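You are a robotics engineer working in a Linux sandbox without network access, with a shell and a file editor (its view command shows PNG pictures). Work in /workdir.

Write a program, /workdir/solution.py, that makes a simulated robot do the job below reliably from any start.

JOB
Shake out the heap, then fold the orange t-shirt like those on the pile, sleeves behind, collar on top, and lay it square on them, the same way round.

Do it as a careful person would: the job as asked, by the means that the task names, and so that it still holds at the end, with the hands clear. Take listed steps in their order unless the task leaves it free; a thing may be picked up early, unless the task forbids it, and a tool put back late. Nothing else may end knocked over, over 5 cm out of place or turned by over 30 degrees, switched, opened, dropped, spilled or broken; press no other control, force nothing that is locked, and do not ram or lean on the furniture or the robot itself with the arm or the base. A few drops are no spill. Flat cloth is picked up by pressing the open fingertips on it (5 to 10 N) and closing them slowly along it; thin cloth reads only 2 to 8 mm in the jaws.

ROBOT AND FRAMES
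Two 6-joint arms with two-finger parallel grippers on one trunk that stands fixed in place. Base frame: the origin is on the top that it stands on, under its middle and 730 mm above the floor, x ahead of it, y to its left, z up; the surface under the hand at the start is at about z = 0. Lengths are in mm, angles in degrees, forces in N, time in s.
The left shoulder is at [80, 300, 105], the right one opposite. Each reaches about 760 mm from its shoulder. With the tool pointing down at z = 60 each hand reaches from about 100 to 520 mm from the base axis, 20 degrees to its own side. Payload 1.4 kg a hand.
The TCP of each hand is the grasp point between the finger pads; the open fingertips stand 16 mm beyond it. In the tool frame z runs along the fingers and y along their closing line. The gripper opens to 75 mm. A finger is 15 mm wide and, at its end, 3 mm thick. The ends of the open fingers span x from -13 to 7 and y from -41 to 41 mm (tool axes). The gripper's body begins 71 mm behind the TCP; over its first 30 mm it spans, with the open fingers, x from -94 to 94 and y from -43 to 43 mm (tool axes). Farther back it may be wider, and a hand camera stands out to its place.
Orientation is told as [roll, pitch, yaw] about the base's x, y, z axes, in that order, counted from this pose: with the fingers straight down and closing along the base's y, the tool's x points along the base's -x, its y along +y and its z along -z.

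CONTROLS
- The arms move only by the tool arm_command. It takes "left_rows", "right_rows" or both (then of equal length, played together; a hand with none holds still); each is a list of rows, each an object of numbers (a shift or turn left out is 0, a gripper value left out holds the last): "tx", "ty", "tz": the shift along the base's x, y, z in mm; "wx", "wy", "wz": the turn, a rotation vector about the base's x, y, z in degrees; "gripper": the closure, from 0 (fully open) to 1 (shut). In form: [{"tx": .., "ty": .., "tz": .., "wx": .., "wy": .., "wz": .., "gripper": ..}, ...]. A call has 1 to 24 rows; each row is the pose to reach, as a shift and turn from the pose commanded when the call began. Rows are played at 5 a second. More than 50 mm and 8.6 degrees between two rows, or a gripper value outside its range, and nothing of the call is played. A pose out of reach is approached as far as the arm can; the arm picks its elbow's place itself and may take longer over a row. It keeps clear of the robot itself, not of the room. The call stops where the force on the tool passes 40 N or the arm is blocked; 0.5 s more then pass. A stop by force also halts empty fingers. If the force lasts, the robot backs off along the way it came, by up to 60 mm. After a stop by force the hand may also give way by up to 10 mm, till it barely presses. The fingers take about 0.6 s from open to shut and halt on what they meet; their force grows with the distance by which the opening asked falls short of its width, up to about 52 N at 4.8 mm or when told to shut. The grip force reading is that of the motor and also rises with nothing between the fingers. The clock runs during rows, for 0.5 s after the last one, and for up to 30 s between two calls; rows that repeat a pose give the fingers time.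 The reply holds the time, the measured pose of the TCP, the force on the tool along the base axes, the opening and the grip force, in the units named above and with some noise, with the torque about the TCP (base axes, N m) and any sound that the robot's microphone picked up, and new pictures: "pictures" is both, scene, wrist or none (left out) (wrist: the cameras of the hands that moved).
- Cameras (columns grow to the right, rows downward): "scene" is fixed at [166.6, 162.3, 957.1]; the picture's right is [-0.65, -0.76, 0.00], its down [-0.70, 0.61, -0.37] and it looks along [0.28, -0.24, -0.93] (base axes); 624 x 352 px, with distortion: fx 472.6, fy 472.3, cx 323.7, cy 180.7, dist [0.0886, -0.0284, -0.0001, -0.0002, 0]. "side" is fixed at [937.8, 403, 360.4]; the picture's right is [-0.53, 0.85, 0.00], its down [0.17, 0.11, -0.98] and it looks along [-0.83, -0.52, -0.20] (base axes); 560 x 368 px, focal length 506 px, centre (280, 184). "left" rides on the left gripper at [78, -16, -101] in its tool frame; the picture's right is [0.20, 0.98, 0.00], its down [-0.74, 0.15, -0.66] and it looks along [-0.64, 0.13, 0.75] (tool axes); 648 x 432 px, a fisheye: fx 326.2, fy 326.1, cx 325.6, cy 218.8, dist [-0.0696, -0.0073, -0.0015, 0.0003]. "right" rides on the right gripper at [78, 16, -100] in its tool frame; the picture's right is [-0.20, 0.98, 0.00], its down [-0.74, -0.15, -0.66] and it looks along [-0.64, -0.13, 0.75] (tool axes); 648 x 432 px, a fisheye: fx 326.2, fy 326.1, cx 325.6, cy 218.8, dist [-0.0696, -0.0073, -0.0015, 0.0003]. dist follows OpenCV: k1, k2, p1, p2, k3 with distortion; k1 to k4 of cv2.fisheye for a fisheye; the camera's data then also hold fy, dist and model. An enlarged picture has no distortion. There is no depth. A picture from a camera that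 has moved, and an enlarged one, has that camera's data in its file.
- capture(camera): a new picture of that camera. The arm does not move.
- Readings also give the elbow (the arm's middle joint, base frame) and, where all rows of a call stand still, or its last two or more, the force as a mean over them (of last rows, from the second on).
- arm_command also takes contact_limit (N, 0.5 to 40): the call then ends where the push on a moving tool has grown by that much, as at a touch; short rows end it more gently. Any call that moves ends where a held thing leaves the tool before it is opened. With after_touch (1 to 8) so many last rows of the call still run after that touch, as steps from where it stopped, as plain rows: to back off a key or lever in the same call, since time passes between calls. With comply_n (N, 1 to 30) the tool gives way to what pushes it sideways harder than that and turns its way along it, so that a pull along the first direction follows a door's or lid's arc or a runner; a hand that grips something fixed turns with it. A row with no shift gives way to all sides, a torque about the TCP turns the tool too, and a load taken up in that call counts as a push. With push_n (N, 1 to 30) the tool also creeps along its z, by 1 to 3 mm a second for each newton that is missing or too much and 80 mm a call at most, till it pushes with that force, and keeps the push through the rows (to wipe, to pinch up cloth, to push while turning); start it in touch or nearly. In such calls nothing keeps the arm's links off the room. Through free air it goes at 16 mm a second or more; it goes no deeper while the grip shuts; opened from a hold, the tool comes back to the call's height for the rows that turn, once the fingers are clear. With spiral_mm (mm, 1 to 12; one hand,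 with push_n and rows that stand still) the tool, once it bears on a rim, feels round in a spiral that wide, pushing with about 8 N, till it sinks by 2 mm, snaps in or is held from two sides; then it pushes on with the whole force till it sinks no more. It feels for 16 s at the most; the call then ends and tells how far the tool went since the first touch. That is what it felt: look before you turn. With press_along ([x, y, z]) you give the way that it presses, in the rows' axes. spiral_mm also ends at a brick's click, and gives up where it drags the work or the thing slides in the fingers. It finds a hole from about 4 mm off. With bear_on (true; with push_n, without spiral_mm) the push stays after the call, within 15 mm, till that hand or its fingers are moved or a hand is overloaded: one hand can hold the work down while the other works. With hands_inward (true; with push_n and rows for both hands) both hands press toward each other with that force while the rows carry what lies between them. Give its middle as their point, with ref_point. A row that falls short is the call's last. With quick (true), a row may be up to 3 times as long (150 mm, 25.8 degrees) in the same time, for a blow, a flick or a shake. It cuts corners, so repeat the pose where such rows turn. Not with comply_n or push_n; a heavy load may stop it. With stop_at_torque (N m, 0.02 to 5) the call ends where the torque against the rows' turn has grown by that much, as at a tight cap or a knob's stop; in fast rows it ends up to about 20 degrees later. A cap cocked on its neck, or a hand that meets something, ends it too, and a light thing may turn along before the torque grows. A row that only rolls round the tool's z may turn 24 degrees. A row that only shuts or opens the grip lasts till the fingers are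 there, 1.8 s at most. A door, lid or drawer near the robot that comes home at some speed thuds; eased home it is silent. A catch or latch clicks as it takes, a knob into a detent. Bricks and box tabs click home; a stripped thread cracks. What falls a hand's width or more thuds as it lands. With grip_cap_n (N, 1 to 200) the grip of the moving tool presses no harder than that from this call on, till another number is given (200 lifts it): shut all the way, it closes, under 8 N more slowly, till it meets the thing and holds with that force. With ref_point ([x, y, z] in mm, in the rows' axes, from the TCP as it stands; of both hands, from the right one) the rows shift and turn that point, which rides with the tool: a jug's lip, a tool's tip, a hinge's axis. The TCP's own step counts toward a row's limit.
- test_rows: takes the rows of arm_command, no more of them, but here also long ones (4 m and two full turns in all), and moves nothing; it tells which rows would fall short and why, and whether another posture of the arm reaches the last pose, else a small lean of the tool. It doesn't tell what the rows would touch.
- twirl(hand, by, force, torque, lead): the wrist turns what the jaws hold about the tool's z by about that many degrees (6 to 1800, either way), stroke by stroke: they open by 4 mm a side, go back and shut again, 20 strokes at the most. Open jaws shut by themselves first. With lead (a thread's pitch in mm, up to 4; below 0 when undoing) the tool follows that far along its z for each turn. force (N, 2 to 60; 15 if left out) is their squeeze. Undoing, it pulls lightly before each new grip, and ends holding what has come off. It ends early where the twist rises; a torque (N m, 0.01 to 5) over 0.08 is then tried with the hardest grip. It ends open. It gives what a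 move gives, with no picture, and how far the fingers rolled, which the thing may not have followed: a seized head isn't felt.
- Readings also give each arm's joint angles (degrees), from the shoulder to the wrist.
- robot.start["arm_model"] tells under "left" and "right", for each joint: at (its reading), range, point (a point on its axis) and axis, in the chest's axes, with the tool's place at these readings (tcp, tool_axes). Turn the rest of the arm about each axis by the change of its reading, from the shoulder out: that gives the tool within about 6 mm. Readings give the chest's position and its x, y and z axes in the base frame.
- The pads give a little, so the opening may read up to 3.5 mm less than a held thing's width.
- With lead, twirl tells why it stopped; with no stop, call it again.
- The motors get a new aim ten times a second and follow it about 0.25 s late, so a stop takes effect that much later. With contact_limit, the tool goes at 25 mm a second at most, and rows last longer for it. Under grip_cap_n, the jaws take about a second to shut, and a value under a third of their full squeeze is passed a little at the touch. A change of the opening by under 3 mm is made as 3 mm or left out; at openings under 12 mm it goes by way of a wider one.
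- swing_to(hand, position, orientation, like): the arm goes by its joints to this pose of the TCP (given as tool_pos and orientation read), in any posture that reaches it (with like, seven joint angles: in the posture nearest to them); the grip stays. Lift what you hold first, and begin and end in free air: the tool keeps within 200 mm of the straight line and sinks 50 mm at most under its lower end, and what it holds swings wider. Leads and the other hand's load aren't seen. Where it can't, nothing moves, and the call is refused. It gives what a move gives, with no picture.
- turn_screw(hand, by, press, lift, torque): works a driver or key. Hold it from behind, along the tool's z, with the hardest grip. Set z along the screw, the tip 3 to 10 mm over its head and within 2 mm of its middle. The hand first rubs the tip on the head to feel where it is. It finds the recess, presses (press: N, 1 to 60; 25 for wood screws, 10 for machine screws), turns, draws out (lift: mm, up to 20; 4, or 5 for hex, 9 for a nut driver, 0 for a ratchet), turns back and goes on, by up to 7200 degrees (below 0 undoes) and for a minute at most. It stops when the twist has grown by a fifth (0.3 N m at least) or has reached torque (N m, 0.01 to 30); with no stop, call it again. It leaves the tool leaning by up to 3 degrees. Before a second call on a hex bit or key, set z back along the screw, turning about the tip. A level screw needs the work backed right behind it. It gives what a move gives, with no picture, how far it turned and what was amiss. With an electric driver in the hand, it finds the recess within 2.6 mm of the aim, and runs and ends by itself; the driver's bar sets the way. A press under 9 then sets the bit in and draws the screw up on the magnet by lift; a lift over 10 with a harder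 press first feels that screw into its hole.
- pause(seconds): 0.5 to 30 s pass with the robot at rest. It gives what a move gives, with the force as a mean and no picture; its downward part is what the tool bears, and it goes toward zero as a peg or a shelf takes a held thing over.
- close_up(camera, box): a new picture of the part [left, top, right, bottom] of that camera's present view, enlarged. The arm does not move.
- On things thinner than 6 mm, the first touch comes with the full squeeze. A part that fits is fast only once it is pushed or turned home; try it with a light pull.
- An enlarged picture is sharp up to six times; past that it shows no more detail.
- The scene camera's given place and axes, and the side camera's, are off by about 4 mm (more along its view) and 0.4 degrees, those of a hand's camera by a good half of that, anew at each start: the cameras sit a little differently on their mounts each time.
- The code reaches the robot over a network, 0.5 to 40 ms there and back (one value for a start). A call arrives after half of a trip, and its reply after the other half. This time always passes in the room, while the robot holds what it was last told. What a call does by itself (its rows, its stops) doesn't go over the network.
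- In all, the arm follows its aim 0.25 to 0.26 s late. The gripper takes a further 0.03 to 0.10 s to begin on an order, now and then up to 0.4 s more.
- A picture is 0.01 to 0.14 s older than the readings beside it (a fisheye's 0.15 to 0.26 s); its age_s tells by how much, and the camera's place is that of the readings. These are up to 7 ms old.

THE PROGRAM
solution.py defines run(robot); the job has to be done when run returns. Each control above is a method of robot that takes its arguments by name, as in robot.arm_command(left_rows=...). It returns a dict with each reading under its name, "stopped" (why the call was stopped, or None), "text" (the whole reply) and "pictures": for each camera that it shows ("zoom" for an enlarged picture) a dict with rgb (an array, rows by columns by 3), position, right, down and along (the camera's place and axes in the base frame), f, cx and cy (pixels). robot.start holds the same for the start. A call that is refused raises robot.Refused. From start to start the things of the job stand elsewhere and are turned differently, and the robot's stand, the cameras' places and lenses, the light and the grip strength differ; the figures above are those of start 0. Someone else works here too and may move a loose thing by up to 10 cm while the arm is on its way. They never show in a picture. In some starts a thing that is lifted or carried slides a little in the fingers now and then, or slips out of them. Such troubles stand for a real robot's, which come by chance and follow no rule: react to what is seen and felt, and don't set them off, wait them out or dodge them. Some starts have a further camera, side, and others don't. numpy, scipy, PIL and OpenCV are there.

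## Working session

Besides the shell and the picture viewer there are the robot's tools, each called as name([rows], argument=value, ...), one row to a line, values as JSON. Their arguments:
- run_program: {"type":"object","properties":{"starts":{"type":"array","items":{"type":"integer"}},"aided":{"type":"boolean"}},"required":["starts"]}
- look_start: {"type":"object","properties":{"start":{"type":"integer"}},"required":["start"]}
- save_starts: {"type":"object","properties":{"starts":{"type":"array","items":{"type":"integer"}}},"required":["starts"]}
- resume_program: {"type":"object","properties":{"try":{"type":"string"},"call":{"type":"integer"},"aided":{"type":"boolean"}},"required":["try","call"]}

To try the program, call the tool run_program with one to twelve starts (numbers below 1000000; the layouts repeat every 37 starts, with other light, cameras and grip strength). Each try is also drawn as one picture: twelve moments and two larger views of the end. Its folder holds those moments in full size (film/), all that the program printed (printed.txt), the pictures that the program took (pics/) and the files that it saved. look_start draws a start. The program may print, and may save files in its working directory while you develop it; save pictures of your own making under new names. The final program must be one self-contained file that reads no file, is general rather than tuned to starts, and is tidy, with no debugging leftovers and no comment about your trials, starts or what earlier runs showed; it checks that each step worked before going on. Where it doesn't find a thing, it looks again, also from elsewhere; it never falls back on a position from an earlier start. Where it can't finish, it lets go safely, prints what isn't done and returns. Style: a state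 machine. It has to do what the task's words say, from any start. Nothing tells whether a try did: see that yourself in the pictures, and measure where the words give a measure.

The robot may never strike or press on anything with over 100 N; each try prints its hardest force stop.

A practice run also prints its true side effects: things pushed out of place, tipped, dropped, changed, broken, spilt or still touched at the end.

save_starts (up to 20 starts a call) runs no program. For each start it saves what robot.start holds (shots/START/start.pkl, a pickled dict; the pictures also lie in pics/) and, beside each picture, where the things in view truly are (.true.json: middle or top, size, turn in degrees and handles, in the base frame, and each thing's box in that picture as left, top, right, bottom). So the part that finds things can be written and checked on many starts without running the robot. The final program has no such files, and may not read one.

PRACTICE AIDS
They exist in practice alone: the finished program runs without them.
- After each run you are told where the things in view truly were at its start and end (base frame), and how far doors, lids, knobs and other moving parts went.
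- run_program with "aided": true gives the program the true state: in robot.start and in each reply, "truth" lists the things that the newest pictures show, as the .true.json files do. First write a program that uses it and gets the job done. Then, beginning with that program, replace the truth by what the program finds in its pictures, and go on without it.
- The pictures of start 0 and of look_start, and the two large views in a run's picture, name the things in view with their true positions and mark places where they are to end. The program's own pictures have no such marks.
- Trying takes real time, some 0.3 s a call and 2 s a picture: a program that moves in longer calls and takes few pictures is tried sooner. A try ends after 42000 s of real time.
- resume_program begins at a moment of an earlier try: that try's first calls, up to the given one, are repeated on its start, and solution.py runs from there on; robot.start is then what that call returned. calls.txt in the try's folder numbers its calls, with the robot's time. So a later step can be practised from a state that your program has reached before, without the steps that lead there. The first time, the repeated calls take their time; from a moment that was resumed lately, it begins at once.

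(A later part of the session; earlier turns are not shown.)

View /workdir/dev/m.png

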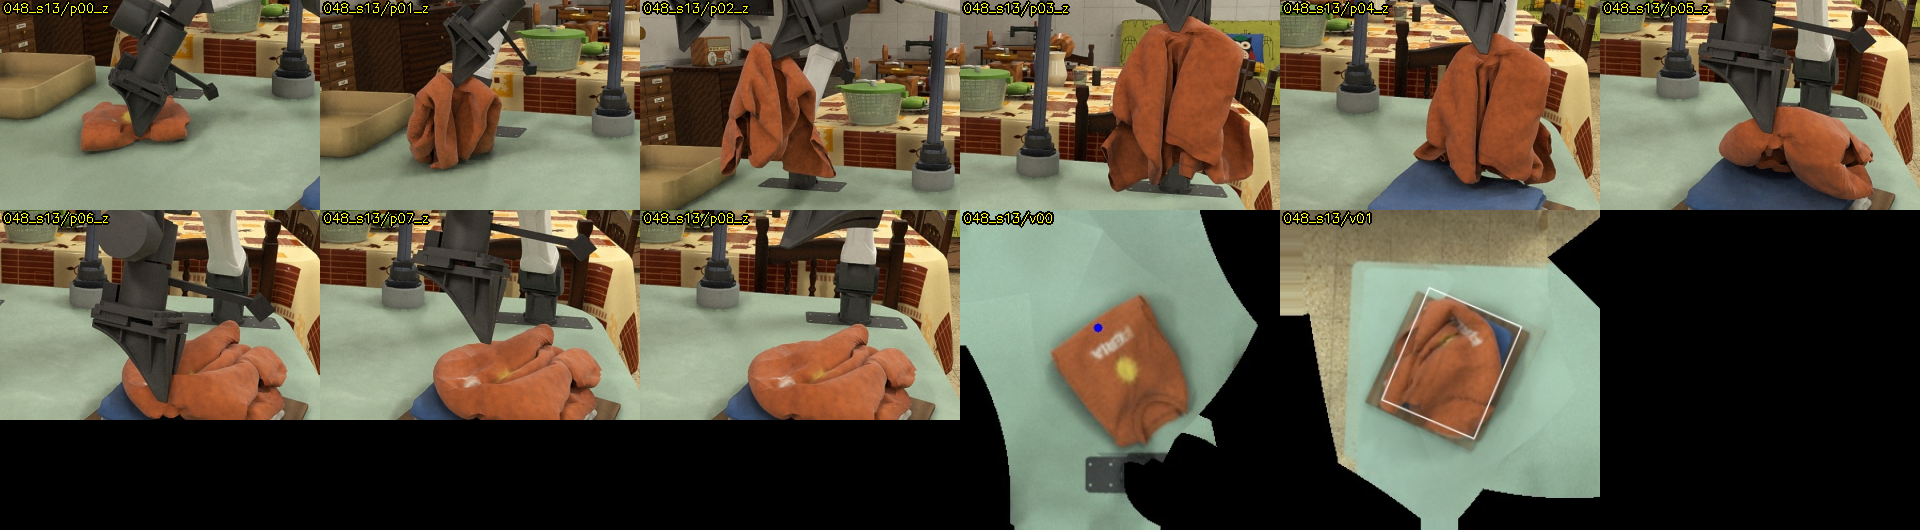

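```bash
cd /workdir; ls; ls dev dev/src; wc -l dev/src/*; cat dev/src/a_kin.py dev/src/b_cam.py
```

```text
dev
log.txt
pics
runs
shots
solution.py
start0
dev:
ba.py
ba16.pkl
ba2.py
ba28.pkl
ba31.pkl
ba8.pkl
balls.pkl
build.py
cal12.pkl
cal20.pkl
cal25.pkl
cal3.pkl
cal31.pkl
cal33.pkl
cal4.pkl
cal6.pkl
cam.py
cf0.py
cf1.py
cf2.py
cf3.py
col.py
coll.pkl
coll2.pkl
e1.py
e2.py
e3.py
e4.py
e5.py
e6.py
ed.py
f1.py
f2.py
f3.py
f4.py
f5.py
fake.py
fl.py
g1.py
g2.py
g3.py
g4.py
g5.py
g6.py
gl.py
h1.py
h2.py
h3.py
hook.py
hv.py
k1.py
kin0.py
last.py
last.sh
ld.py
lib0.py
look.py
look2.py
m.png
m0.png
m0.py
m1.png
m1.py
m12.png
m2.py
m24.png
m36.png
mk.py
mont.py
mont2.py
pool.pkl
pool.py
pool2.pkl
r.sh
rows.py
sh.sh
src
src_v1
src_v2
src_v3
src_v4
src_v5
src_v6
src_v7
sum.py
surv.py
survey.txt
t.py
t1.py
t10.py
t11.py
t12.py
t13.py
t14.py
t15.py
t16.py
t17.py
t18.py
t19.py
t2.py
t20.py
t21.py
t22.py
t23.py
t24.py
t25.py
t26.py
t27.py
t28.py
t29.py
t3.py
t30.py
t31.py
t32.py
t33.py
t4.py
t5.py
t6.py
t7.py
t8.py
t9.py
tcal.py
tfake.py
trace.py
tres.py
x0.py
x1.py
x2.py

dev/src:
a_kin.py
b_cam.py
c_rig.py
d_look.py
e_hold.py
f_spread.py
g_shirt.py
h_fold.py
j_job.py
  209 dev/src/a_kin.py
  148 dev/src/b_cam.py
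  151 dev/src/c_rig.py
  163 dev/src/d_look.py
  232 dev/src/e_hold.py
  171 dev/src/f_spread.py
  267 dev/src/g_shirt.py
  104 dev/src/h_fold.py
  274 dev/src/j_job.py
 1719 total
"""Shake out a heaped t-shirt, fold it like those on the pile and lay it on them."""
import copy
import itertools
import re
from contextlib import suppress
from dataclasses import dataclass, replace
from enum import Enum

import cv2
import numpy as np
from scipy import ndimage
from scipy.spatial.transform import Rotation

# Lengths are in mm and angles in degrees throughout.

# ---------------------------------------------------------------- geometry

UP = np.array([0.0, 0.0, 1.0])


def norm(v):
    return np.linalg.norm(v, axis=-1)


def unit(v):
    return v / (norm(v)[..., None] + 1e-9)


def heading(deg):
    return np.stack([np.cos(np.radians(deg)), np.sin(np.radians(deg))], -1)


def angle(v):
    return np.degrees(np.arctan2(v[..., 1], v[..., 0]))


def wrap(deg, period=360.0):
    return (deg + period / 2) % period - period / 2


def left_of(v):
    return np.stack([-v[..., 1], v[..., 0]], -1)


def at_height(xy, z):
    xy = np.asarray(xy, float)[..., :2]
    return np.concatenate([xy, np.broadcast_to(np.asarray(z, float)[..., None], xy[..., :1].shape)], -1)


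def turn(axis, deg):
    """Rotation matrices about the x (0), y (1) or z (2) axis."""
    a = np.radians(deg)
    i, j = (axis + 1) % 3, (axis + 2) % 3
    m = np.zeros(np.shape(a) + (3, 3))
    m[..., axis, axis] = 1.0
    m[..., i, i] = m[..., j, j] = np.cos(a)
    m[..., j, i], m[..., i, j] = np.sin(a), -np.sin(a)
    return m


@dataclass
class Frame:
    """A place and a bearing on the table. Its own coordinates count along the bearing and to the left of it."""
    origin: np.ndarray
    bearing: float

    def place(self, local):
        return self.origin + np.asarray(local, float) @ turn(2, self.bearing)[:2, :2].T

    def ahead(self, distance):
        return Frame(self.place([distance, 0.0]), self.bearing)

    def turned(self, deg):
        return Frame(self.origin, self.bearing + deg)

    def local(self, xy):
        return (np.asarray(xy)[..., :2] - self.origin) @ turn(2, self.bearing)[:2, :2]


# ---------------------------------------------------------------- arm model

HANDS = ("left", "right")
OTHER = {"left": "right", "right": "left"}
FINGERS_DOWN = np.diag([-1.0, 1.0, -1.0])
UPPER_ARM, FOREARM, WRIST, ELBOW_SET = 264.0, 252.3, 74.0, 13.77
TOOL = np.array([44.0, 0.0, 166.3])
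JOINT_LOW = np.array([-144.0, -60.0, 30.0, -84.0, 12.0, -114.0])
JOINT_HIGH = np.array([168.0, 108.0, 148.0, 85.0, 168.0, 114.0])
STIFFNESS = np.array([80.0, 80.0, 80.0, 35.0, 18.0, 18.0]) * 1000.0  # N mm for each radian
MID_RANGE = np.array([0.0, 25.0, 75.0, 80.0, 90.0, 0.0])
# The arm as balls (x, y, z, radius) on its foot, upper arm, forearm, wrist and gripper.
LINK_BALLS = [np.array(balls, float) for balls in (
    [[0, 74, -66, 36], [0, -74, -66, 36], [0, 0, -32, 52]],
    [[-12, 0, 0, 55], [-4, 0, 42, 46], [0, 0, 100, 38], [0, 0, 155, 40], [0, 0, 210, 40], [0, 0, 264, 48]],
    [[-58, 0, 0, 46], [-46, -37, 29, 54], [-55, 0, 60, 46], [-35, 0, 125, 40], [-15, 0, 195, 46], [0, 0, 252, 49]],
    [[-5, 0, 74, 40], [-74, 0, 76, 34], [-78, 0, 45, 27]],
    [[-44, 0, -125, 36], [-44, 0, -75, 32], [-85, 41, -55, 14], [-85, -41, -55, 14], [0, 44, -53, 12],
     [0, -44, -53, 12], [42, -12, -119, 14], [87, -20, -107, 18], [-4, 24, 4, 14], [-4, -24, 4, 14]])]
BALL_RADII = np.vstack(LINK_BALLS)[:, 3]
UP_TO_ELBOW, FROM_ELBOW, LONG_LINKS, FROM_WRIST = slice(8), slice(8, None), slice(2, 15), slice(15, None)
WRIST_AND_PALM = slice(14, -2)
MAST_BALLS = at_height(np.full((14, 2), [-12.0, 0.0]), np.arange(20.0, 580.0, 40.0))
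MAST_RADII = np.where(MAST_BALLS[:, 2] < 130, 52.0, 32.0)


def link_pitches(q):
    return np.radians(np.cumsum(q[..., 1:4], -1) - [0.0, ELBOW_SET, 0.0])


class Arm:
    """Kinematics of one arm. Joint values are always motor readings; poses are where the tool really is."""

    def __init__(self, hand, errors=None):
        self.side = 1.0 if hand == "left" else -1.0
        self.foot = self.base = np.array([60.0, 300.0 * self.side, 105.0])
        self.offsets, self.sags = np.zeros(6), False
        if errors is not None:
            # The joints' offsets turn the tool everywhere, but hardly shift it in the middle of its range.
            self.errors, middle = errors, self.pose(MID_RANGE)[0]
            self.offsets, shift, self.camera_shift, self.camera_turn = np.split(errors, [6, 9, 12])
            self.base, self.sags = self.foot + shift + middle - self.pose(MID_RANGE)[0], True

    def deviation(self, q):
        """What the joints stand off their readings: fixed offsets and the sag under the links' weight."""
        d = np.zeros(q.shape) + self.offsets
        if self.sags:
            d[..., 1:4] += np.sin(link_pitches(q)) @ [[0.65, 0.0, 0.0], [0.39, 0.35, 0.0], [0.12, 0.11, 0.3]]
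        return d

    def chain(self, q):
        """The place and the axes of the upper arm, the forearm, the wrist and the tool."""
        q = np.asarray(q, float)
        j1, j2, j3, j4, j5, j6 = np.moveaxis(q + self.deviation(q), -1, 0)
        yaw = turn(2, -self.side * j1)
        upper, fore, hand = (yaw @ turn(1, a) for a in (j2, j2 + j3 - ELBOW_SET, j2 + j3 + j4))
        shoulder = self.base + 20.0 * yaw[..., 0]
        elbow = shoulder + UPPER_ARM * upper[..., 2]
        wrist = elbow + FOREARM * fore[..., 2]
        axes = hand @ turn(0, -self.side * (j5 - 90.0)) @ turn(2, -self.side * j6)
        return (shoulder, upper), (elbow, fore), (wrist, hand), (wrist + WRIST * hand[..., 2] + axes @ TOOL, axes)

    def pose(self, q):
        return self.chain(q)[-1]

    def balls(self, q):
        links = (self.foot + np.zeros(np.shape(q)[:-1] + (3,)), np.eye(3)), *self.chain(q)
        return np.concatenate([place[..., None, :] + balls[:, :3] * [1.0, self.side, 1.0] @ np.swapaxes(axes, -1, -2)
                               for (place, axes), balls in zip(links, LINK_BALLS)], -2)

    def joints(self, p, axes):
        """Readings that put the tool at this pose; NaN where it is out of reach."""
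        d = p - axes @ TOOL - self.base
        out = at_height(heading(angle(d)), 0.0)
        x, z = axes[..., 0], axes[..., 2]
        pitch = np.arctan2((z * out).sum(-1), z[..., 2]) % (2 * np.pi)
        r = norm(d[..., :2]) - 20.0 - WRIST * np.sin(pitch)
        h = d[..., 2] - WRIST * np.cos(pitch)
        bend = np.arccos(np.clip((r * r + h * h - UPPER_ARM ** 2 - FOREARM ** 2) / (2 * UPPER_ARM * FOREARM), -1, 1))
        j2 = np.arctan2(r, h) - np.arctan2(FOREARM * np.sin(bend), UPPER_ARM + FOREARM * np.cos(bend))
        j3 = bend + np.radians(ELBOW_SET)
        j5 = np.pi / 2 + self.side * np.arcsin(np.clip(np.cross(out, z)[..., 2], -1, 1))
        unrolled = out * np.cos(pitch)[..., None] - UP * np.sin(pitch)[..., None]
        j6 = -self.side * np.arctan2((np.cross(unrolled, x) * z).sum(-1), (unrolled * x).sum(-1))
        real = np.degrees(np.stack([-self.side * np.radians(angle(d)), j2, j3, pitch - j2 - j3, j5, j6], -1))
        q = real - self.deviation(real - self.offsets)
        return np.where(((q > JOINT_LOW) & (q < JOINT_HIGH)).all(-1, keepdims=True), q, np.nan)

    def pressing(self, q, newtons):
        """The aim with which the soft joints, held up at q, press the tool down with this force."""
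        levers = (self.pose(q + np.degrees(1e-3) * np.eye(6))[0] - self.pose(q)[0])[:, 2] / 1e-3
        return q - np.degrees(newtons * levers / STIFFNESS)

    def bearing(self, p):
        return angle(np.asarray(p)[..., :2] - self.base[:2])


def outreach(q):
    """How far the wrist lies out from the first joint's axis. Close to that axis the arm can't be steered."""
    return 20.0 + np.sin(link_pitches(q)) @ [UPPER_ARM, FOREARM, WRIST]


def own_gap(balls):
    """Least distance of a hand from its own foot and upper arm, and of the arm from the robot's mast."""
    own = ball_gap(balls[..., FROM_WRIST, :], BALL_RADII[FROM_WRIST], balls[..., UP_TO_ELBOW, :], BALL_RADII[UP_TO_ELBOW])
    mast = norm(balls[..., :2] - [-6.0, 0.0]) - BALL_RADII - np.where(balls[..., 2] < 100, 52.0, 30.0)
    return np.minimum(own, mast.min(-1))


def ball_gap(a, a_radii, b, b_radii):
    squares = (a * a).sum(-1)[..., None] + (b * b).sum(-1)[..., None, :] - 2.0 * a @ np.swapaxes(b, -1, -2)
    return (np.sqrt(np.abs(squares)) - (a_radii[:, None] + b_radii)).min((-1, -2))


def arms_gap(a, b):
    return ball_gap(a, BALL_RADII, b, BALL_RADII)


NOMINAL = {hand: Arm(hand) for hand in HANDS}


def read_pose(reply, hand):
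    axes = Rotation.from_euler("xyz", reply[hand + "_orientation"], degrees=True).as_matrix() @ FINGERS_DOWN
    return np.array(reply[hand + "_tool_pos"], float), axes


def read_joints(reply, hand):
    return np.delete(np.array(reply[hand + "_joint angles"], float), 2)


# ---------------------------------------------------------------- hand cameras

class Camera:
    """The fisheye on one hand: its lens, its seat on the tool and the part of the picture that the hand leaves free."""

    def __init__(self, reply, hand):
        picture = reply["pictures"][hand]
        p, axes = read_pose(reply, hand)
        self.seat = axes.T @ (np.asarray(picture["position"]) - p)
        self.axes = Rotation.from_matrix(axes.T @ np.stack([picture[k] for k in ("right", "down", "along")], 1))
        self.focal = np.array([picture["f"], picture["fy"]])
        self.centre = np.array([picture["cx"], picture["cy"]]) - 0.5
        self.lens = np.r_[np.asarray(picture["dist"])[::-1], 1.0]

    def place(self, arm, q):
        p, axes = arm.pose(q)
        seated = Rotation.from_rotvec(arm.camera_turn, degrees=True) * self.axes
        return p + axes @ (self.seat + arm.camera_shift), axes @ seated.as_matrix()

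    def pixels(self, local):
        across = np.hypot(local[..., 0], local[..., 1]) + 1e-6
        theta = np.minimum(np.arctan2(across, local[..., 2]), 1.4)
        scale = theta * np.polyval(self.lens.astype(local.dtype), theta * theta) / across
        return local[..., :2] * scale[..., None] * self.focal.astype(local.dtype) + self.centre.astype(local.dtype)

    def rays(self, pixels):
        flat = (pixels - self.centre) / self.focal
        theta = bent = norm(flat)
        for _ in range(8):
            theta = bent / np.polyval(self.lens, theta * theta)
        return at_height(unit(flat) * np.sin(theta)[..., None], np.cos(theta))

    def margin(self, pixels):
        """How many pixels inside the picture and clear of the shut fingers these lie."""
        u, v = np.abs(pixels[..., 0] - self.centre[0]), pixels[..., 1]
        return np.minimum.reduce([v - 2, 318 - np.hypot(u, v - self.centre[1]), 0.62 * (150 + 1.25 * u - v), 320 - v])


@dataclass
class View:
    """One picture of a hand camera and the joints of both arms when it was taken."""
    hand: str
    rgb: np.ndarray
    joints: dict


def hidden(origin, points, balls, radii):
    """Whether one of the balls is in the way from origin (..., 3) to each of the points (n, 3)."""
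    sights, centres = unit(points - origin[..., None, :]), balls - origin[..., None, :]
    grazing = np.sqrt(np.maximum(norm(centres) ** 2 - radii ** 2, 0.0))
    return (sights @ np.swapaxes(centres, -1, -2) > grazing[..., None, :]).any(-1)


def sighting(rig, hand, joints, points):
    """For a hand's camera: its place, the pixels of these points, and how many pixels clear each one is."""
    camera, arm = rig.cameras[hand], rig.arms[hand]
    origin, axes = camera.place(arm, joints[hand])
    pixels = camera.pixels(((points - origin[..., None, :]) @ axes).astype(np.float32))
    others = np.vstack([rig.arms[OTHER[hand]].balls(joints[OTHER[hand]])[2:], MAST_BALLS])
    blocked = hidden(origin, points, arm.balls(joints[hand])[..., LONG_LINKS, :], BALL_RADII[LONG_LINKS] + 4)
    blocked |= hidden(origin, points, others, np.r_[np.maximum(BALL_RADII[2:] + 4, 28), MAST_RADII])
    return origin, pixels, np.where(blocked, -1.0, camera.margin(pixels))


class Grid:
    """A patch of a level plane as a picture whose columns run along x and whose rows run along y."""

    def __init__(self, points, border, step):
        points = np.reshape(points, (-1, 2))
        self.low, self.step = points.min(0) - border, step
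        ticks = [np.arange(low, high + step / 2, step) for low, high in zip(self.low, points.max(0) + border)]
        self.points = np.stack(np.meshgrid(*ticks), -1)
        self.shape, self.spots = self.points.shape[:2], self.points.reshape(-1, 2)

    def cells(self, xy):
        return (np.asarray(xy)[..., :2] - self.low) / self.step

    def sample(self, image, xy):
        cells = np.clip(np.rint(np.nan_to_num(self.cells(xy))), 0, np.array(self.shape[::-1]) - 1).astype(int)
        return image[cells[..., 1], cells[..., 0]]

    def fill(self, polygon):
        corners = np.rint(8 * self.cells(polygon)).astype(np.int32)
        return cv2.fillPoly(np.zeros(self.shape, np.uint8), [corners], 1, shift=3) > 0

    def outline(self, mask):
        """The border of the largest blob, or None."""
        borders = cv2.findContours(mask.astype(np.uint8), cv2.RETR_EXTERNAL, cv2.CHAIN_APPROX_NONE)[0]
        return max(borders, key=cv2.contourArea)[:, 0] * self.step + self.low if borders else None

    def picture(self, rig, view, z):
        """A view laid on this patch at height z, and its pixels to the mm (zero where it shows nothing)."""
        points = at_height(self.spots, z)
        origin, pixels, margin = sighting(rig, view.hand, view.joints, points)
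        detail = rig.cameras[view.hand].focal[0] * (origin[2] - z) / norm(points - origin) ** 2
        rgb = cv2.remap(view.rgb, pixels.reshape(*self.shape, 2), None, cv2.INTER_LINEAR)
        return rgb.astype(np.float32), np.where(margin > 0, detail, 0.0).reshape(self.shape)


# ---------------------------------------------------------------- self-calibration

# Expected size of: six joint offsets, the shift of the arm's foot, the camera's shift and its turn.
ERROR_SIZES = np.array([0.5, 0.4, 0.5, 2.5, 2.0, 3.0, 1.2, 1.2, 1.2, 1.6, 1.6, 1.6, 0.25, 0.25, 0.25])
# The marks are the ends of the dark plates on which the arms stand, each with the way it points along y.
MARKS = [(np.array([60.0, foot + 75.0 * way]), way) for foot in (300.0, -300.0) for way in (1, -1)]
PLATE_Z = 2.0


def find_marks(rig, view, reach):
    """The marks that show within reach of where they are expected, each with the pixel that shows it."""
    for mark, way in MARKS:
        grid, core = Grid(mark, 48.0 + reach, 1.0), Grid(mark, np.array([48.0, 40.0]), 1.0)
        if sighting(rig, view.hand, view.joints, at_height([mark], PLATE_Z))[2][0] < 5:
            continue
        across, along = np.moveaxis(core.points - mark, -1, 0)
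        pattern = cv2.GaussianBlur(((np.abs(across) > 36) | (way * along > 25)).astype(np.float32), (0, 0), 1.5)
        rgb, detail = grid.picture(rig, view, PLATE_Z)
        used = (way * along > -15).astype(np.float32)
        scores = np.nan_to_num(cv2.matchTemplate(rgb[..., 1], pattern, cv2.TM_CCOEFF_NORMED, mask=used), posinf=0.0)
        _, score, _, corner = cv2.minMaxLoc(scores)
        seen = grid.low + corner + mark - core.low
        if score > 0.8 and grid.sample(detail, seen) > 0.15:
            yield at_height(mark, PLATE_Z), sighting(rig, view.hand, view.joints, at_height([seen], PLATE_Z))[1][0]


def calibrate(rig, hand, views):
    """Fit an arm's errors to where its camera sees the marks; gives the number of sightings that agree."""
    camera, x, agreeing = rig.cameras[hand], np.zeros(len(ERROR_SIZES)), 0
    for reach, tolerances in ((60.0, (30, 15, 8, 5, 3, 3)), (20.0, (3, 2, 2)), (12.0, (2, 2))):
        found = [(v.joints[hand], *pair) for v in views if v.hand == hand for pair in find_marks(rig, v, reach)]
        if not found:
            return 0
        joints, marks, pixels = map(np.array, zip(*found))

        def misses(scaled):
            origins, axes = camera.place(Arm(hand, scaled * ERROR_SIZES), joints)
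            return (camera.pixels(np.einsum("ni,nij->nj", marks - origins, axes)) - pixels).ravel()

        for tolerance in tolerances:
            miss = misses(x)
            slopes = np.stack([(misses(x + 1e-3 * step) - miss) / 1e-3 for step in np.eye(len(x))], 1)
            weighted = slopes.T * np.repeat(1.5 / (1.0 + (norm(miss.reshape(-1, 2)) / tolerance) ** 2), 2)
            x -= np.linalg.solve(weighted @ slopes + np.eye(len(x)), weighted @ miss + x)
        rig.arms[hand] = Arm(hand, x * ERROR_SIZES)
        agreeing = int((norm(misses(x).reshape(-1, 2)) < 2.5).sum())
    return agreeing
```

```bash
cd /workdir; cat dev/src/c_rig.py dev/src/d_look.py
```

```text
# ---------------------------------------------------------------- motion

class Setback(Exception):
    """A step did not go as planned, so that the things have to be looked at anew."""


PARK = np.array([-60.0, -20.0, 75.0, 80.0, 90.0, 0.0])
DRAWN_IN = np.array([-60.0, -35.0, 83.0, 78.0, 90.0, 0.0])
JAWS, HELD_WIDTH = 75.0, 0.9
ROW_NAMES = ("tx", "ty", "tz", "wx", "wy", "wz", "gripper")
# Paces, as the longest step between two rows.
CREEP, GENTLE, CARRYING, STEADY, BRISK, FLICK = 14.0, 26.0, 33.0, 46.0, 90.0, 140.0


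def between(keys, stations):
    """Values at fractional row numbers of a table."""
    keys = np.asarray(keys, float)
    flat = keys.reshape(len(keys), -1)
    columns = [np.interp(stations, np.arange(len(keys)), column) for column in flat.T]
    return np.stack(columns, -1).reshape(np.shape(stations) + keys.shape[1:])


def dense(keys, count):
    """A table with `count` rows on each of its legs."""
    return between(keys, np.arange(count * (len(keys) - 1) + 1) / count)


class Rig:
    """Both arms. Moves are queued as rows of postures and jaw openings, and played by flush."""

    def __init__(self, robot):
        self.robot, self.reply = robot, robot.start
        self.cameras = {hand: Camera(robot.start, hand) for hand in HANDS}
        self.arms = {hand: Arm(hand, np.zeros(len(ERROR_SIZES))) for hand in HANDS}
        self.random = np.random.default_rng(0)
        self.opening = dict.fromkeys(HANDS, JAWS)
        self.queue, self.aim, self.commanded = [], {}, {}
        self.adrift = False     # whether a move has ended early, which leaves the commanded pose in doubt
        self.take_stock()

    def take_stock(self):
        self.queue = []
        self.aim = self.joints()
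        self.commanded = {hand: read_pose(self.reply, hand) for hand in HANDS}

    def joints(self):
        return {hand: read_joints(self.reply, hand) for hand in HANDS}

    def lag(self, hand):
        """How far the tool is held back from its aim."""
        return np.subtract(*self.arms[hand].pose([self.aim[hand], read_joints(self.reply, hand)])[0])

    def width(self, hand):
        return self.reply[hand + "_width"]

    def stay(self, rows=1, openings=None):
        self.opening = {**self.opening, **(openings or {})}
        self.queue += [(self.aim, self.opening)] * rows

    def lead(self, paths, pace, openings=None):
        """Queue rows that take each of these hands through its postures, all in step."""
        keys = {hand: np.vstack([self.aim[hand], path]) for hand, path in paths.items()}
        legs = max(map(len, keys.values())) - 1
        stations = np.linspace(0, legs, 24 * legs + 1)
        effort = np.full(24 * legs, 1e-6)
        for hand, postures in keys.items():
            q = between(postures, stations)
            p, axes = NOMINAL[hand].pose(q)
            turns = Rotation.from_matrix(axes[1:] @ axes[:-1].transpose(0, 2, 1)).magnitude()
            effort = np.maximum.reduce([effort, norm(np.diff(p, axis=0)), 6.0 * np.degrees(turns),
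                                        4.5 * np.abs(np.diff(q, axis=0)).max(1)])
        spent = np.r_[0.0, np.cumsum(effort)]
        for station in np.interp(np.linspace(0, spent[-1], int(np.ceil(spent[-1] / pace)) + 1)[1:], spent, stations):
            self.aim = {**self.aim, **{hand: between(postures, station) for hand, postures in keys.items()}}
            self.stay(1, openings)

    def rows(self, hand, steps):
        """These steps as a table of shifts, turns and closures from the pose commanded last."""
        origin, origin_axes = self.commanded[hand]
        p, axes = NOMINAL[hand].pose([aim[hand] for aim, _ in steps])
        turns = Rotation.from_matrix(axes @ origin_axes.T).as_rotvec(degrees=True)
        return np.c_[p - origin, turns, [1.0 - opening[hand] / JAWS for _, opening in steps]]

    def flush(self):
        while self.queue:
            tables = {hand: self.rows(hand, self.queue[:24]) for hand in HANDS}
            # A call stays short of a half turn, where the rotation vector jumps.
            count = min(np.cumprod(norm(table[:, 3:6]) < 160.0).sum() for table in tables.values())
            rows = {h + "_rows": [dict(zip(ROW_NAMES, row)) for row in tables[h][:count].tolist()] for h in HANDS}
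            try:
                self.reply = self.robot.arm_command(**rows, quick=True)
            except self.robot.Refused as refusal:
                self.queue, self.aim = [], self.joints()
                raise Setback(f"a move was refused: {refusal}") from refusal
            stop = self.reply["stopped"] or ""
            slip = re.search(r"row (\d+) \((left|right) hand\): the held thing left", stop)
            if slip and self.width(slip[2]) >= HELD_WIDTH:
                # Cloth that buckles between the jaws ends a call as if it had slipped out.
                self.commanded = {hand: read_pose(self.reply, hand) for hand in HANDS}
                self.queue = self.queue[max(int(slip[1]) - 1, 1):]
            elif stop or "out of reach" in self.reply["text"]:
                self.reply, self.adrift = self.robot.pause(seconds=0.5), True
                self.take_stock()
                raise Setback(f"a move ended early: {stop or 'out of reach'}")
            else:
                self.commanded = {hand: NOMINAL[hand].pose(self.queue[count - 1][0][hand]) for hand in HANDS}
                self.queue = self.queue[count:]

    def gaps(self, pairs):
        """For pairs of postures: each arm's height, gap to the robot and outreach, and the gap between the arms."""
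        balls = [self.arms[hand].balls(pairs[:, i]) for i, hand in enumerate(HANDS)]
        heights = [(b[:, FROM_ELBOW, 2] - BALL_RADII[FROM_ELBOW]).min(-1) for b in balls]
        return np.stack(heights + [own_gap(b) for b in balls] + [*outreach(pairs).T, arms_gap(*balls)], -1)

    def travel(self, goals, openings=None):
        """Queue a way through free air to these postures."""
        ends = np.array([[self.aim[hand] for hand in HANDS], [goals.get(hand, self.aim[hand]) for hand in HANDS]])
        needed = np.minimum([100.0, 100.0, 15.0, 15.0, 50.0, 50.0, 30.0], self.gaps(ends).min(0) - 3.0)
        # Detours lead through blends of the two ends and the drawn-in posture, with the first joint blended apart.
        blends = self.random.dirichlet([0.3] * 3, (1500, 2, 2, 2))[..., [0, 1, 1, 1, 1, 1], :]
        detours = (blends * np.stack([*ends, [DRAWN_IN] * 2], -1)).sum(-1)
        ways = [ends] + [np.array([ends[0], *detour[:1 + i % 2], ends[1]]) for i, detour in enumerate(detours)]
        for way in sorted(ways, key=lambda w: np.abs(np.diff(w, axis=0)).max((1, 2)).sum() + 10 * len(w)):
            if (self.gaps(between(way, np.linspace(0, len(way) - 1, 20 * len(way)))) > needed).all():
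                for pair in way[1:]:
                    self.lead(dict(zip(HANDS, pair)), BRISK, openings)
                return
        raise Setback("the arms find no free way")

    def park(self):
        """Park both arms. A swing to the very pose that they are in makes the commanded pose certain again."""
        self.travel(dict.fromkeys(HANDS, PARK))
        self.flush()
        for hand in HANDS * self.adrift:
            p, axes = NOMINAL[hand].pose(PARK)
            orientation = Rotation.from_matrix(axes @ FINGERS_DOWN).as_euler("xyz", degrees=True)
            try:
                self.reply = self.robot.swing_to(hand=hand, position=p.tolist(), orientation=orientation.tolist())
            except self.robot.Refused as refusal:
                raise Setback(f"a swing was refused: {refusal}") from refusal
            self.commanded[hand] = p, axes
        self.adrift = False

    def photograph(self, hand, q):
        """A view from this posture, with the other arm parked."""
        self.travel({hand: q, OTHER[hand]: PARK}, dict.fromkeys(HANDS, 0.0))
        self.stay(2)
        self.flush()
        return View(hand, self.robot.capture(camera=hand)["pictures"][hand]["rgb"], self.joints())


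# ---------------------------------------------------------------- looking

# Postures from which a hand's camera sees the marks and, between them, everything within the arm's reach.
SURVEY = np.array([
    [8, 23, 35, 67, 77, -109], [38, -10, 111, 76, 145, -95], [38, -36, 130, 76, 143, -77],
    [1, -29, 126, 70, 138, -91], [-67, -19, 118, 71, 130, -63], [-106, -26, 107, 77, 132, -107],
    [-111, -41, 99, 76, 100, 109], [-47, -30, 97, 80, 21, 108], [-25, -41, 131, 71, 23, 80],
    [-4, -17, 94, 63, 81, 106], [26, 13, 105, -2, 24, 107], [44, 4, 102, -14, 24, 104],
    [58, 13, 76, 80, 84, 93], [42, -4, 107, 78, 34, 73], [39, -17, 110, 78, 57, 28],
    [46, 23, 53, 77, 76, -49], [51, 16, 71, 60, 60, -62]], float)


def redness(tint):
    return tint[..., 0] - tint[..., 1]


def blueness(tint):
    return tint[..., 2] - tint[..., 1]


def is_table(tint):
    return (np.abs(redness(tint)) < 0.11) & (np.abs(blueness(tint)) < 0.13) & (tint[..., 1] > -0.9)


def is_orange(tint):
    return (redness(tint) > 0.46) & (blueness(tint) < -0.1)


def is_blue(tint):
    return blueness(tint) - redness(tint) > 0.3


def disc(radius):
    return cv2.getStructuringElement(cv2.MORPH_ELLIPSE, (2 * radius + 1,) * 2)


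def opened(mask, radius):
    return cv2.morphologyEx(mask.astype(np.uint8), cv2.MORPH_OPEN, disc(radius)) > 0


def closed(mask, radius):
    return cv2.morphologyEx(mask.astype(np.uint8), cv2.MORPH_CLOSE, disc(radius)) > 0


def depth_in(mask, step):
    """Distance from a mask's border, positive inside."""
    inner, outer = (cv2.distanceTransform(m.astype(np.uint8), cv2.DIST_L2, 5) for m in (mask, ~mask))
    return np.where(mask, inner - 0.5, 0.5 - outer) * step


class Mosaic:
    """Several views laid on one level patch. Colours are tints: logarithms relative to the table's colour."""

    def __init__(self, eyes, views, grid, z):
        self.grid = grid
        pictures, self.details = map(np.array, zip(*(grid.picture(eyes.rig, view, z) for view in views)))
        self.tints = np.log(pictures + 4.0) - np.array([eyes.table_colour[v.hand] for v in views])[:, None, None]
        self.seen = self.details.max(0) > 0.1
        weights = self.details ** 6 + 1e-20
        self.tint = (self.tints * weights[..., None]).sum(0) / weights.sum(0)[..., None]

    def share(self, test):
        return (test(self.tints) * self.details ** 2).sum(0) / ((self.details ** 2).sum(0) + 1e-9) * self.seen

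    def mask(self, test):
        """Where all good views agree on the colour; this leaves out what a raised thing only hides."""
        return (test(self.tints) | (self.details < 0.55 * self.details.max(0))).all(0) & self.seen


class Eyes:
    """Chooses where to look from, and takes the views."""

    def __init__(self, rig):
        self.rig, self.table_colour = rig, {}
        self.postures = rig.random.uniform([-130, -45, 35, -50, 18, -110], [160, 70, 150, 83, 162, 110], (45000, 6))
        arm = rig.arms["left"]
        balls, (origins, axes) = arm.balls(self.postures), rig.cameras["left"].place(arm, self.postures)
        high = ((balls[:, FROM_ELBOW, 2] - BALL_RADII[FROM_ELBOW]).min(1) > 175) & (origins[:, 2] > 330) & (axes[:, 2, 2] < -0.3)
        beside_mast = (np.hypot(np.maximum(balls[..., 0], 0.0), balls[..., 1]) - BALL_RADII).min(1)
        clear = (own_gap(balls) > 50) & (beside_mast > 100) & (outreach(self.postures) > 55)
        self.postures = self.postures[high & clear & (balls[..., 1].min(1) > -100)]

    def survey(self, hand, jitter=0.0):
        postures = np.clip(SURVEY + self.rig.random.uniform(-jitter, jitter, SURVEY.shape), JOINT_LOW, JOINT_HIGH)
        return [self.rig.photograph(hand, q) for q in postures]

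    def learn_colours(self, views):
        grid = Grid([[0.0, -180.0], [260.0, 180.0]], 0.0, 6.0)
        for hand in HANDS:
            pictures = [grid.picture(self.rig, view, 0.0) for view in views if view.hand == hand]
            colours = np.log(np.concatenate([rgb[detail > 0] for rgb, detail in pictures]) + 4.0)
            self.table_colour[hand] = np.median(colours - colours[:, 1:2], 0) + np.median(colours[:, 1])

    def prospects(self, points):
        """For each hand and posture and each point: the size of a pixel there, and the slope of the line of sight."""
        sizes, slopes = [], []
        for hand in HANDS:
            origins, _, margins = sighting(self.rig, hand, {hand: self.postures, OTHER[hand]: PARK}, points)
            away = points - origins[:, None]
            size = norm(away) ** 2 / -away[..., 2] / self.rig.cameras[hand].focal[0]
            sizes.append(np.where(margins > 8, size, 30.0))
            slopes.append(away[..., :2] / -away[..., 2:])
        return np.concatenate(sizes), np.concatenate(slopes)

    def photograph(self, prospect):
        hand, posture = divmod(int(prospect), len(self.postures))
        return self.rig.photograph(HANDS[hand], self.postures[posture])

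    def look(self, points, count, z=0.0):
        """Views that show edges of any direction at these points sharply, and not from behind."""
        sizes, slopes = self.prospects(at_height(points, z))
        behind = np.maximum(slopes @ heading(np.arange(0.0, 360.0, 90.0)).T, 0.0)
        blurs, chosen = (2.0 * sizes[..., None] + 8.0 * behind).reshape(len(sizes), -1), [0] * count
        for i in list(range(count)) * 2:
            others = blurs[chosen[:i] + chosen[i + 1:]].min(0, initial=60.0)
            chosen[i] = np.minimum(blurs, others).sum(1).argmin()
        return [self.photograph(prospect) for prospect in sorted(set(chosen))]

    def look_down(self, edge, outward, z):
        """A view from straight over an edge, in which what stands out shows alike at every height."""
        sizes, slopes = self.prospects(at_height(np.vstack([edge + shift * outward for shift in (-50.0, 50.0)]), z))
        return self.photograph((sizes.mean(1) + 8.0 * np.abs(slopes.mean(1) @ outward + 0.05)).argmin())


# ---------------------------------------------------------------- the table

PILE_TOP = 50.0


class Table:
    """Where the table is free for the shirt, and how high a hand has to stay elsewhere."""

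    def __init__(self):
        self.grid = Grid([[-620.0, -980.0], [900.0, 980.0]], 0.0, 6.0)
        self.bare = np.zeros(self.grid.shape, bool)
        self.heights, self.awkward_lanes = None, []
        self.inland = self.clearance = self.room = None     # distances from the edge, from things, and from anything

    def chart(self, eyes, views):
        mosaic = Mosaic(eyes, views, self.grid, 0.0)
        bare = mosaic.share(lambda tint: is_table(tint) | is_orange(tint)) > 0.3
        if self.inland is None:
            border = self.grid.outline(opened(mosaic.share(is_table) > 0.5, 3))
            if border is None:
                raise Setback("the table is not in sight")
            self.inland = depth_in(self.grid.fill(cv2.convexHull(border.astype(np.float32))[:, 0]), self.grid.step)
            self.bare = bare
        self.bare = np.where(mosaic.details.max(0) > 0.42, bare, self.bare) & (self.inland > 0)
        plates = (np.abs(np.abs(self.grid.points - [60.0, 0.0]) - [0.0, 300.0]) < [40.0, 104.0]).all(-1)
        free = opened(closed(self.bare | plates, 2), 2)
        self.room = depth_in(free & ~plates, self.grid.step)
        self.clearance = depth_in((free | (self.inland < 20)) & ~plates, self.grid.step)
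        by_pile = depth_in(opened(mosaic.share(is_blue) > 0.6, 3), self.grid.step) > -75.0
        heights = np.select([self.inland < -80, free | (self.inland < 10), by_pile], [150.0, 0.0, PILE_TOP - 4.0], 66.0)
        self.heights = cv2.dilate(heights, disc(5))
        return mosaic

    def has_changed(self, sight):
        """Whether something stands beside the shirt where the table was bare."""
        strange = sight.mosaic.mask(lambda tint: ~is_table(tint) & ~is_orange(tint)) & (sight.depth < -20.0)
        return opened(strange & (self.grid.sample(self.room, sight.grid.points) > 25.0), 6).any()
```

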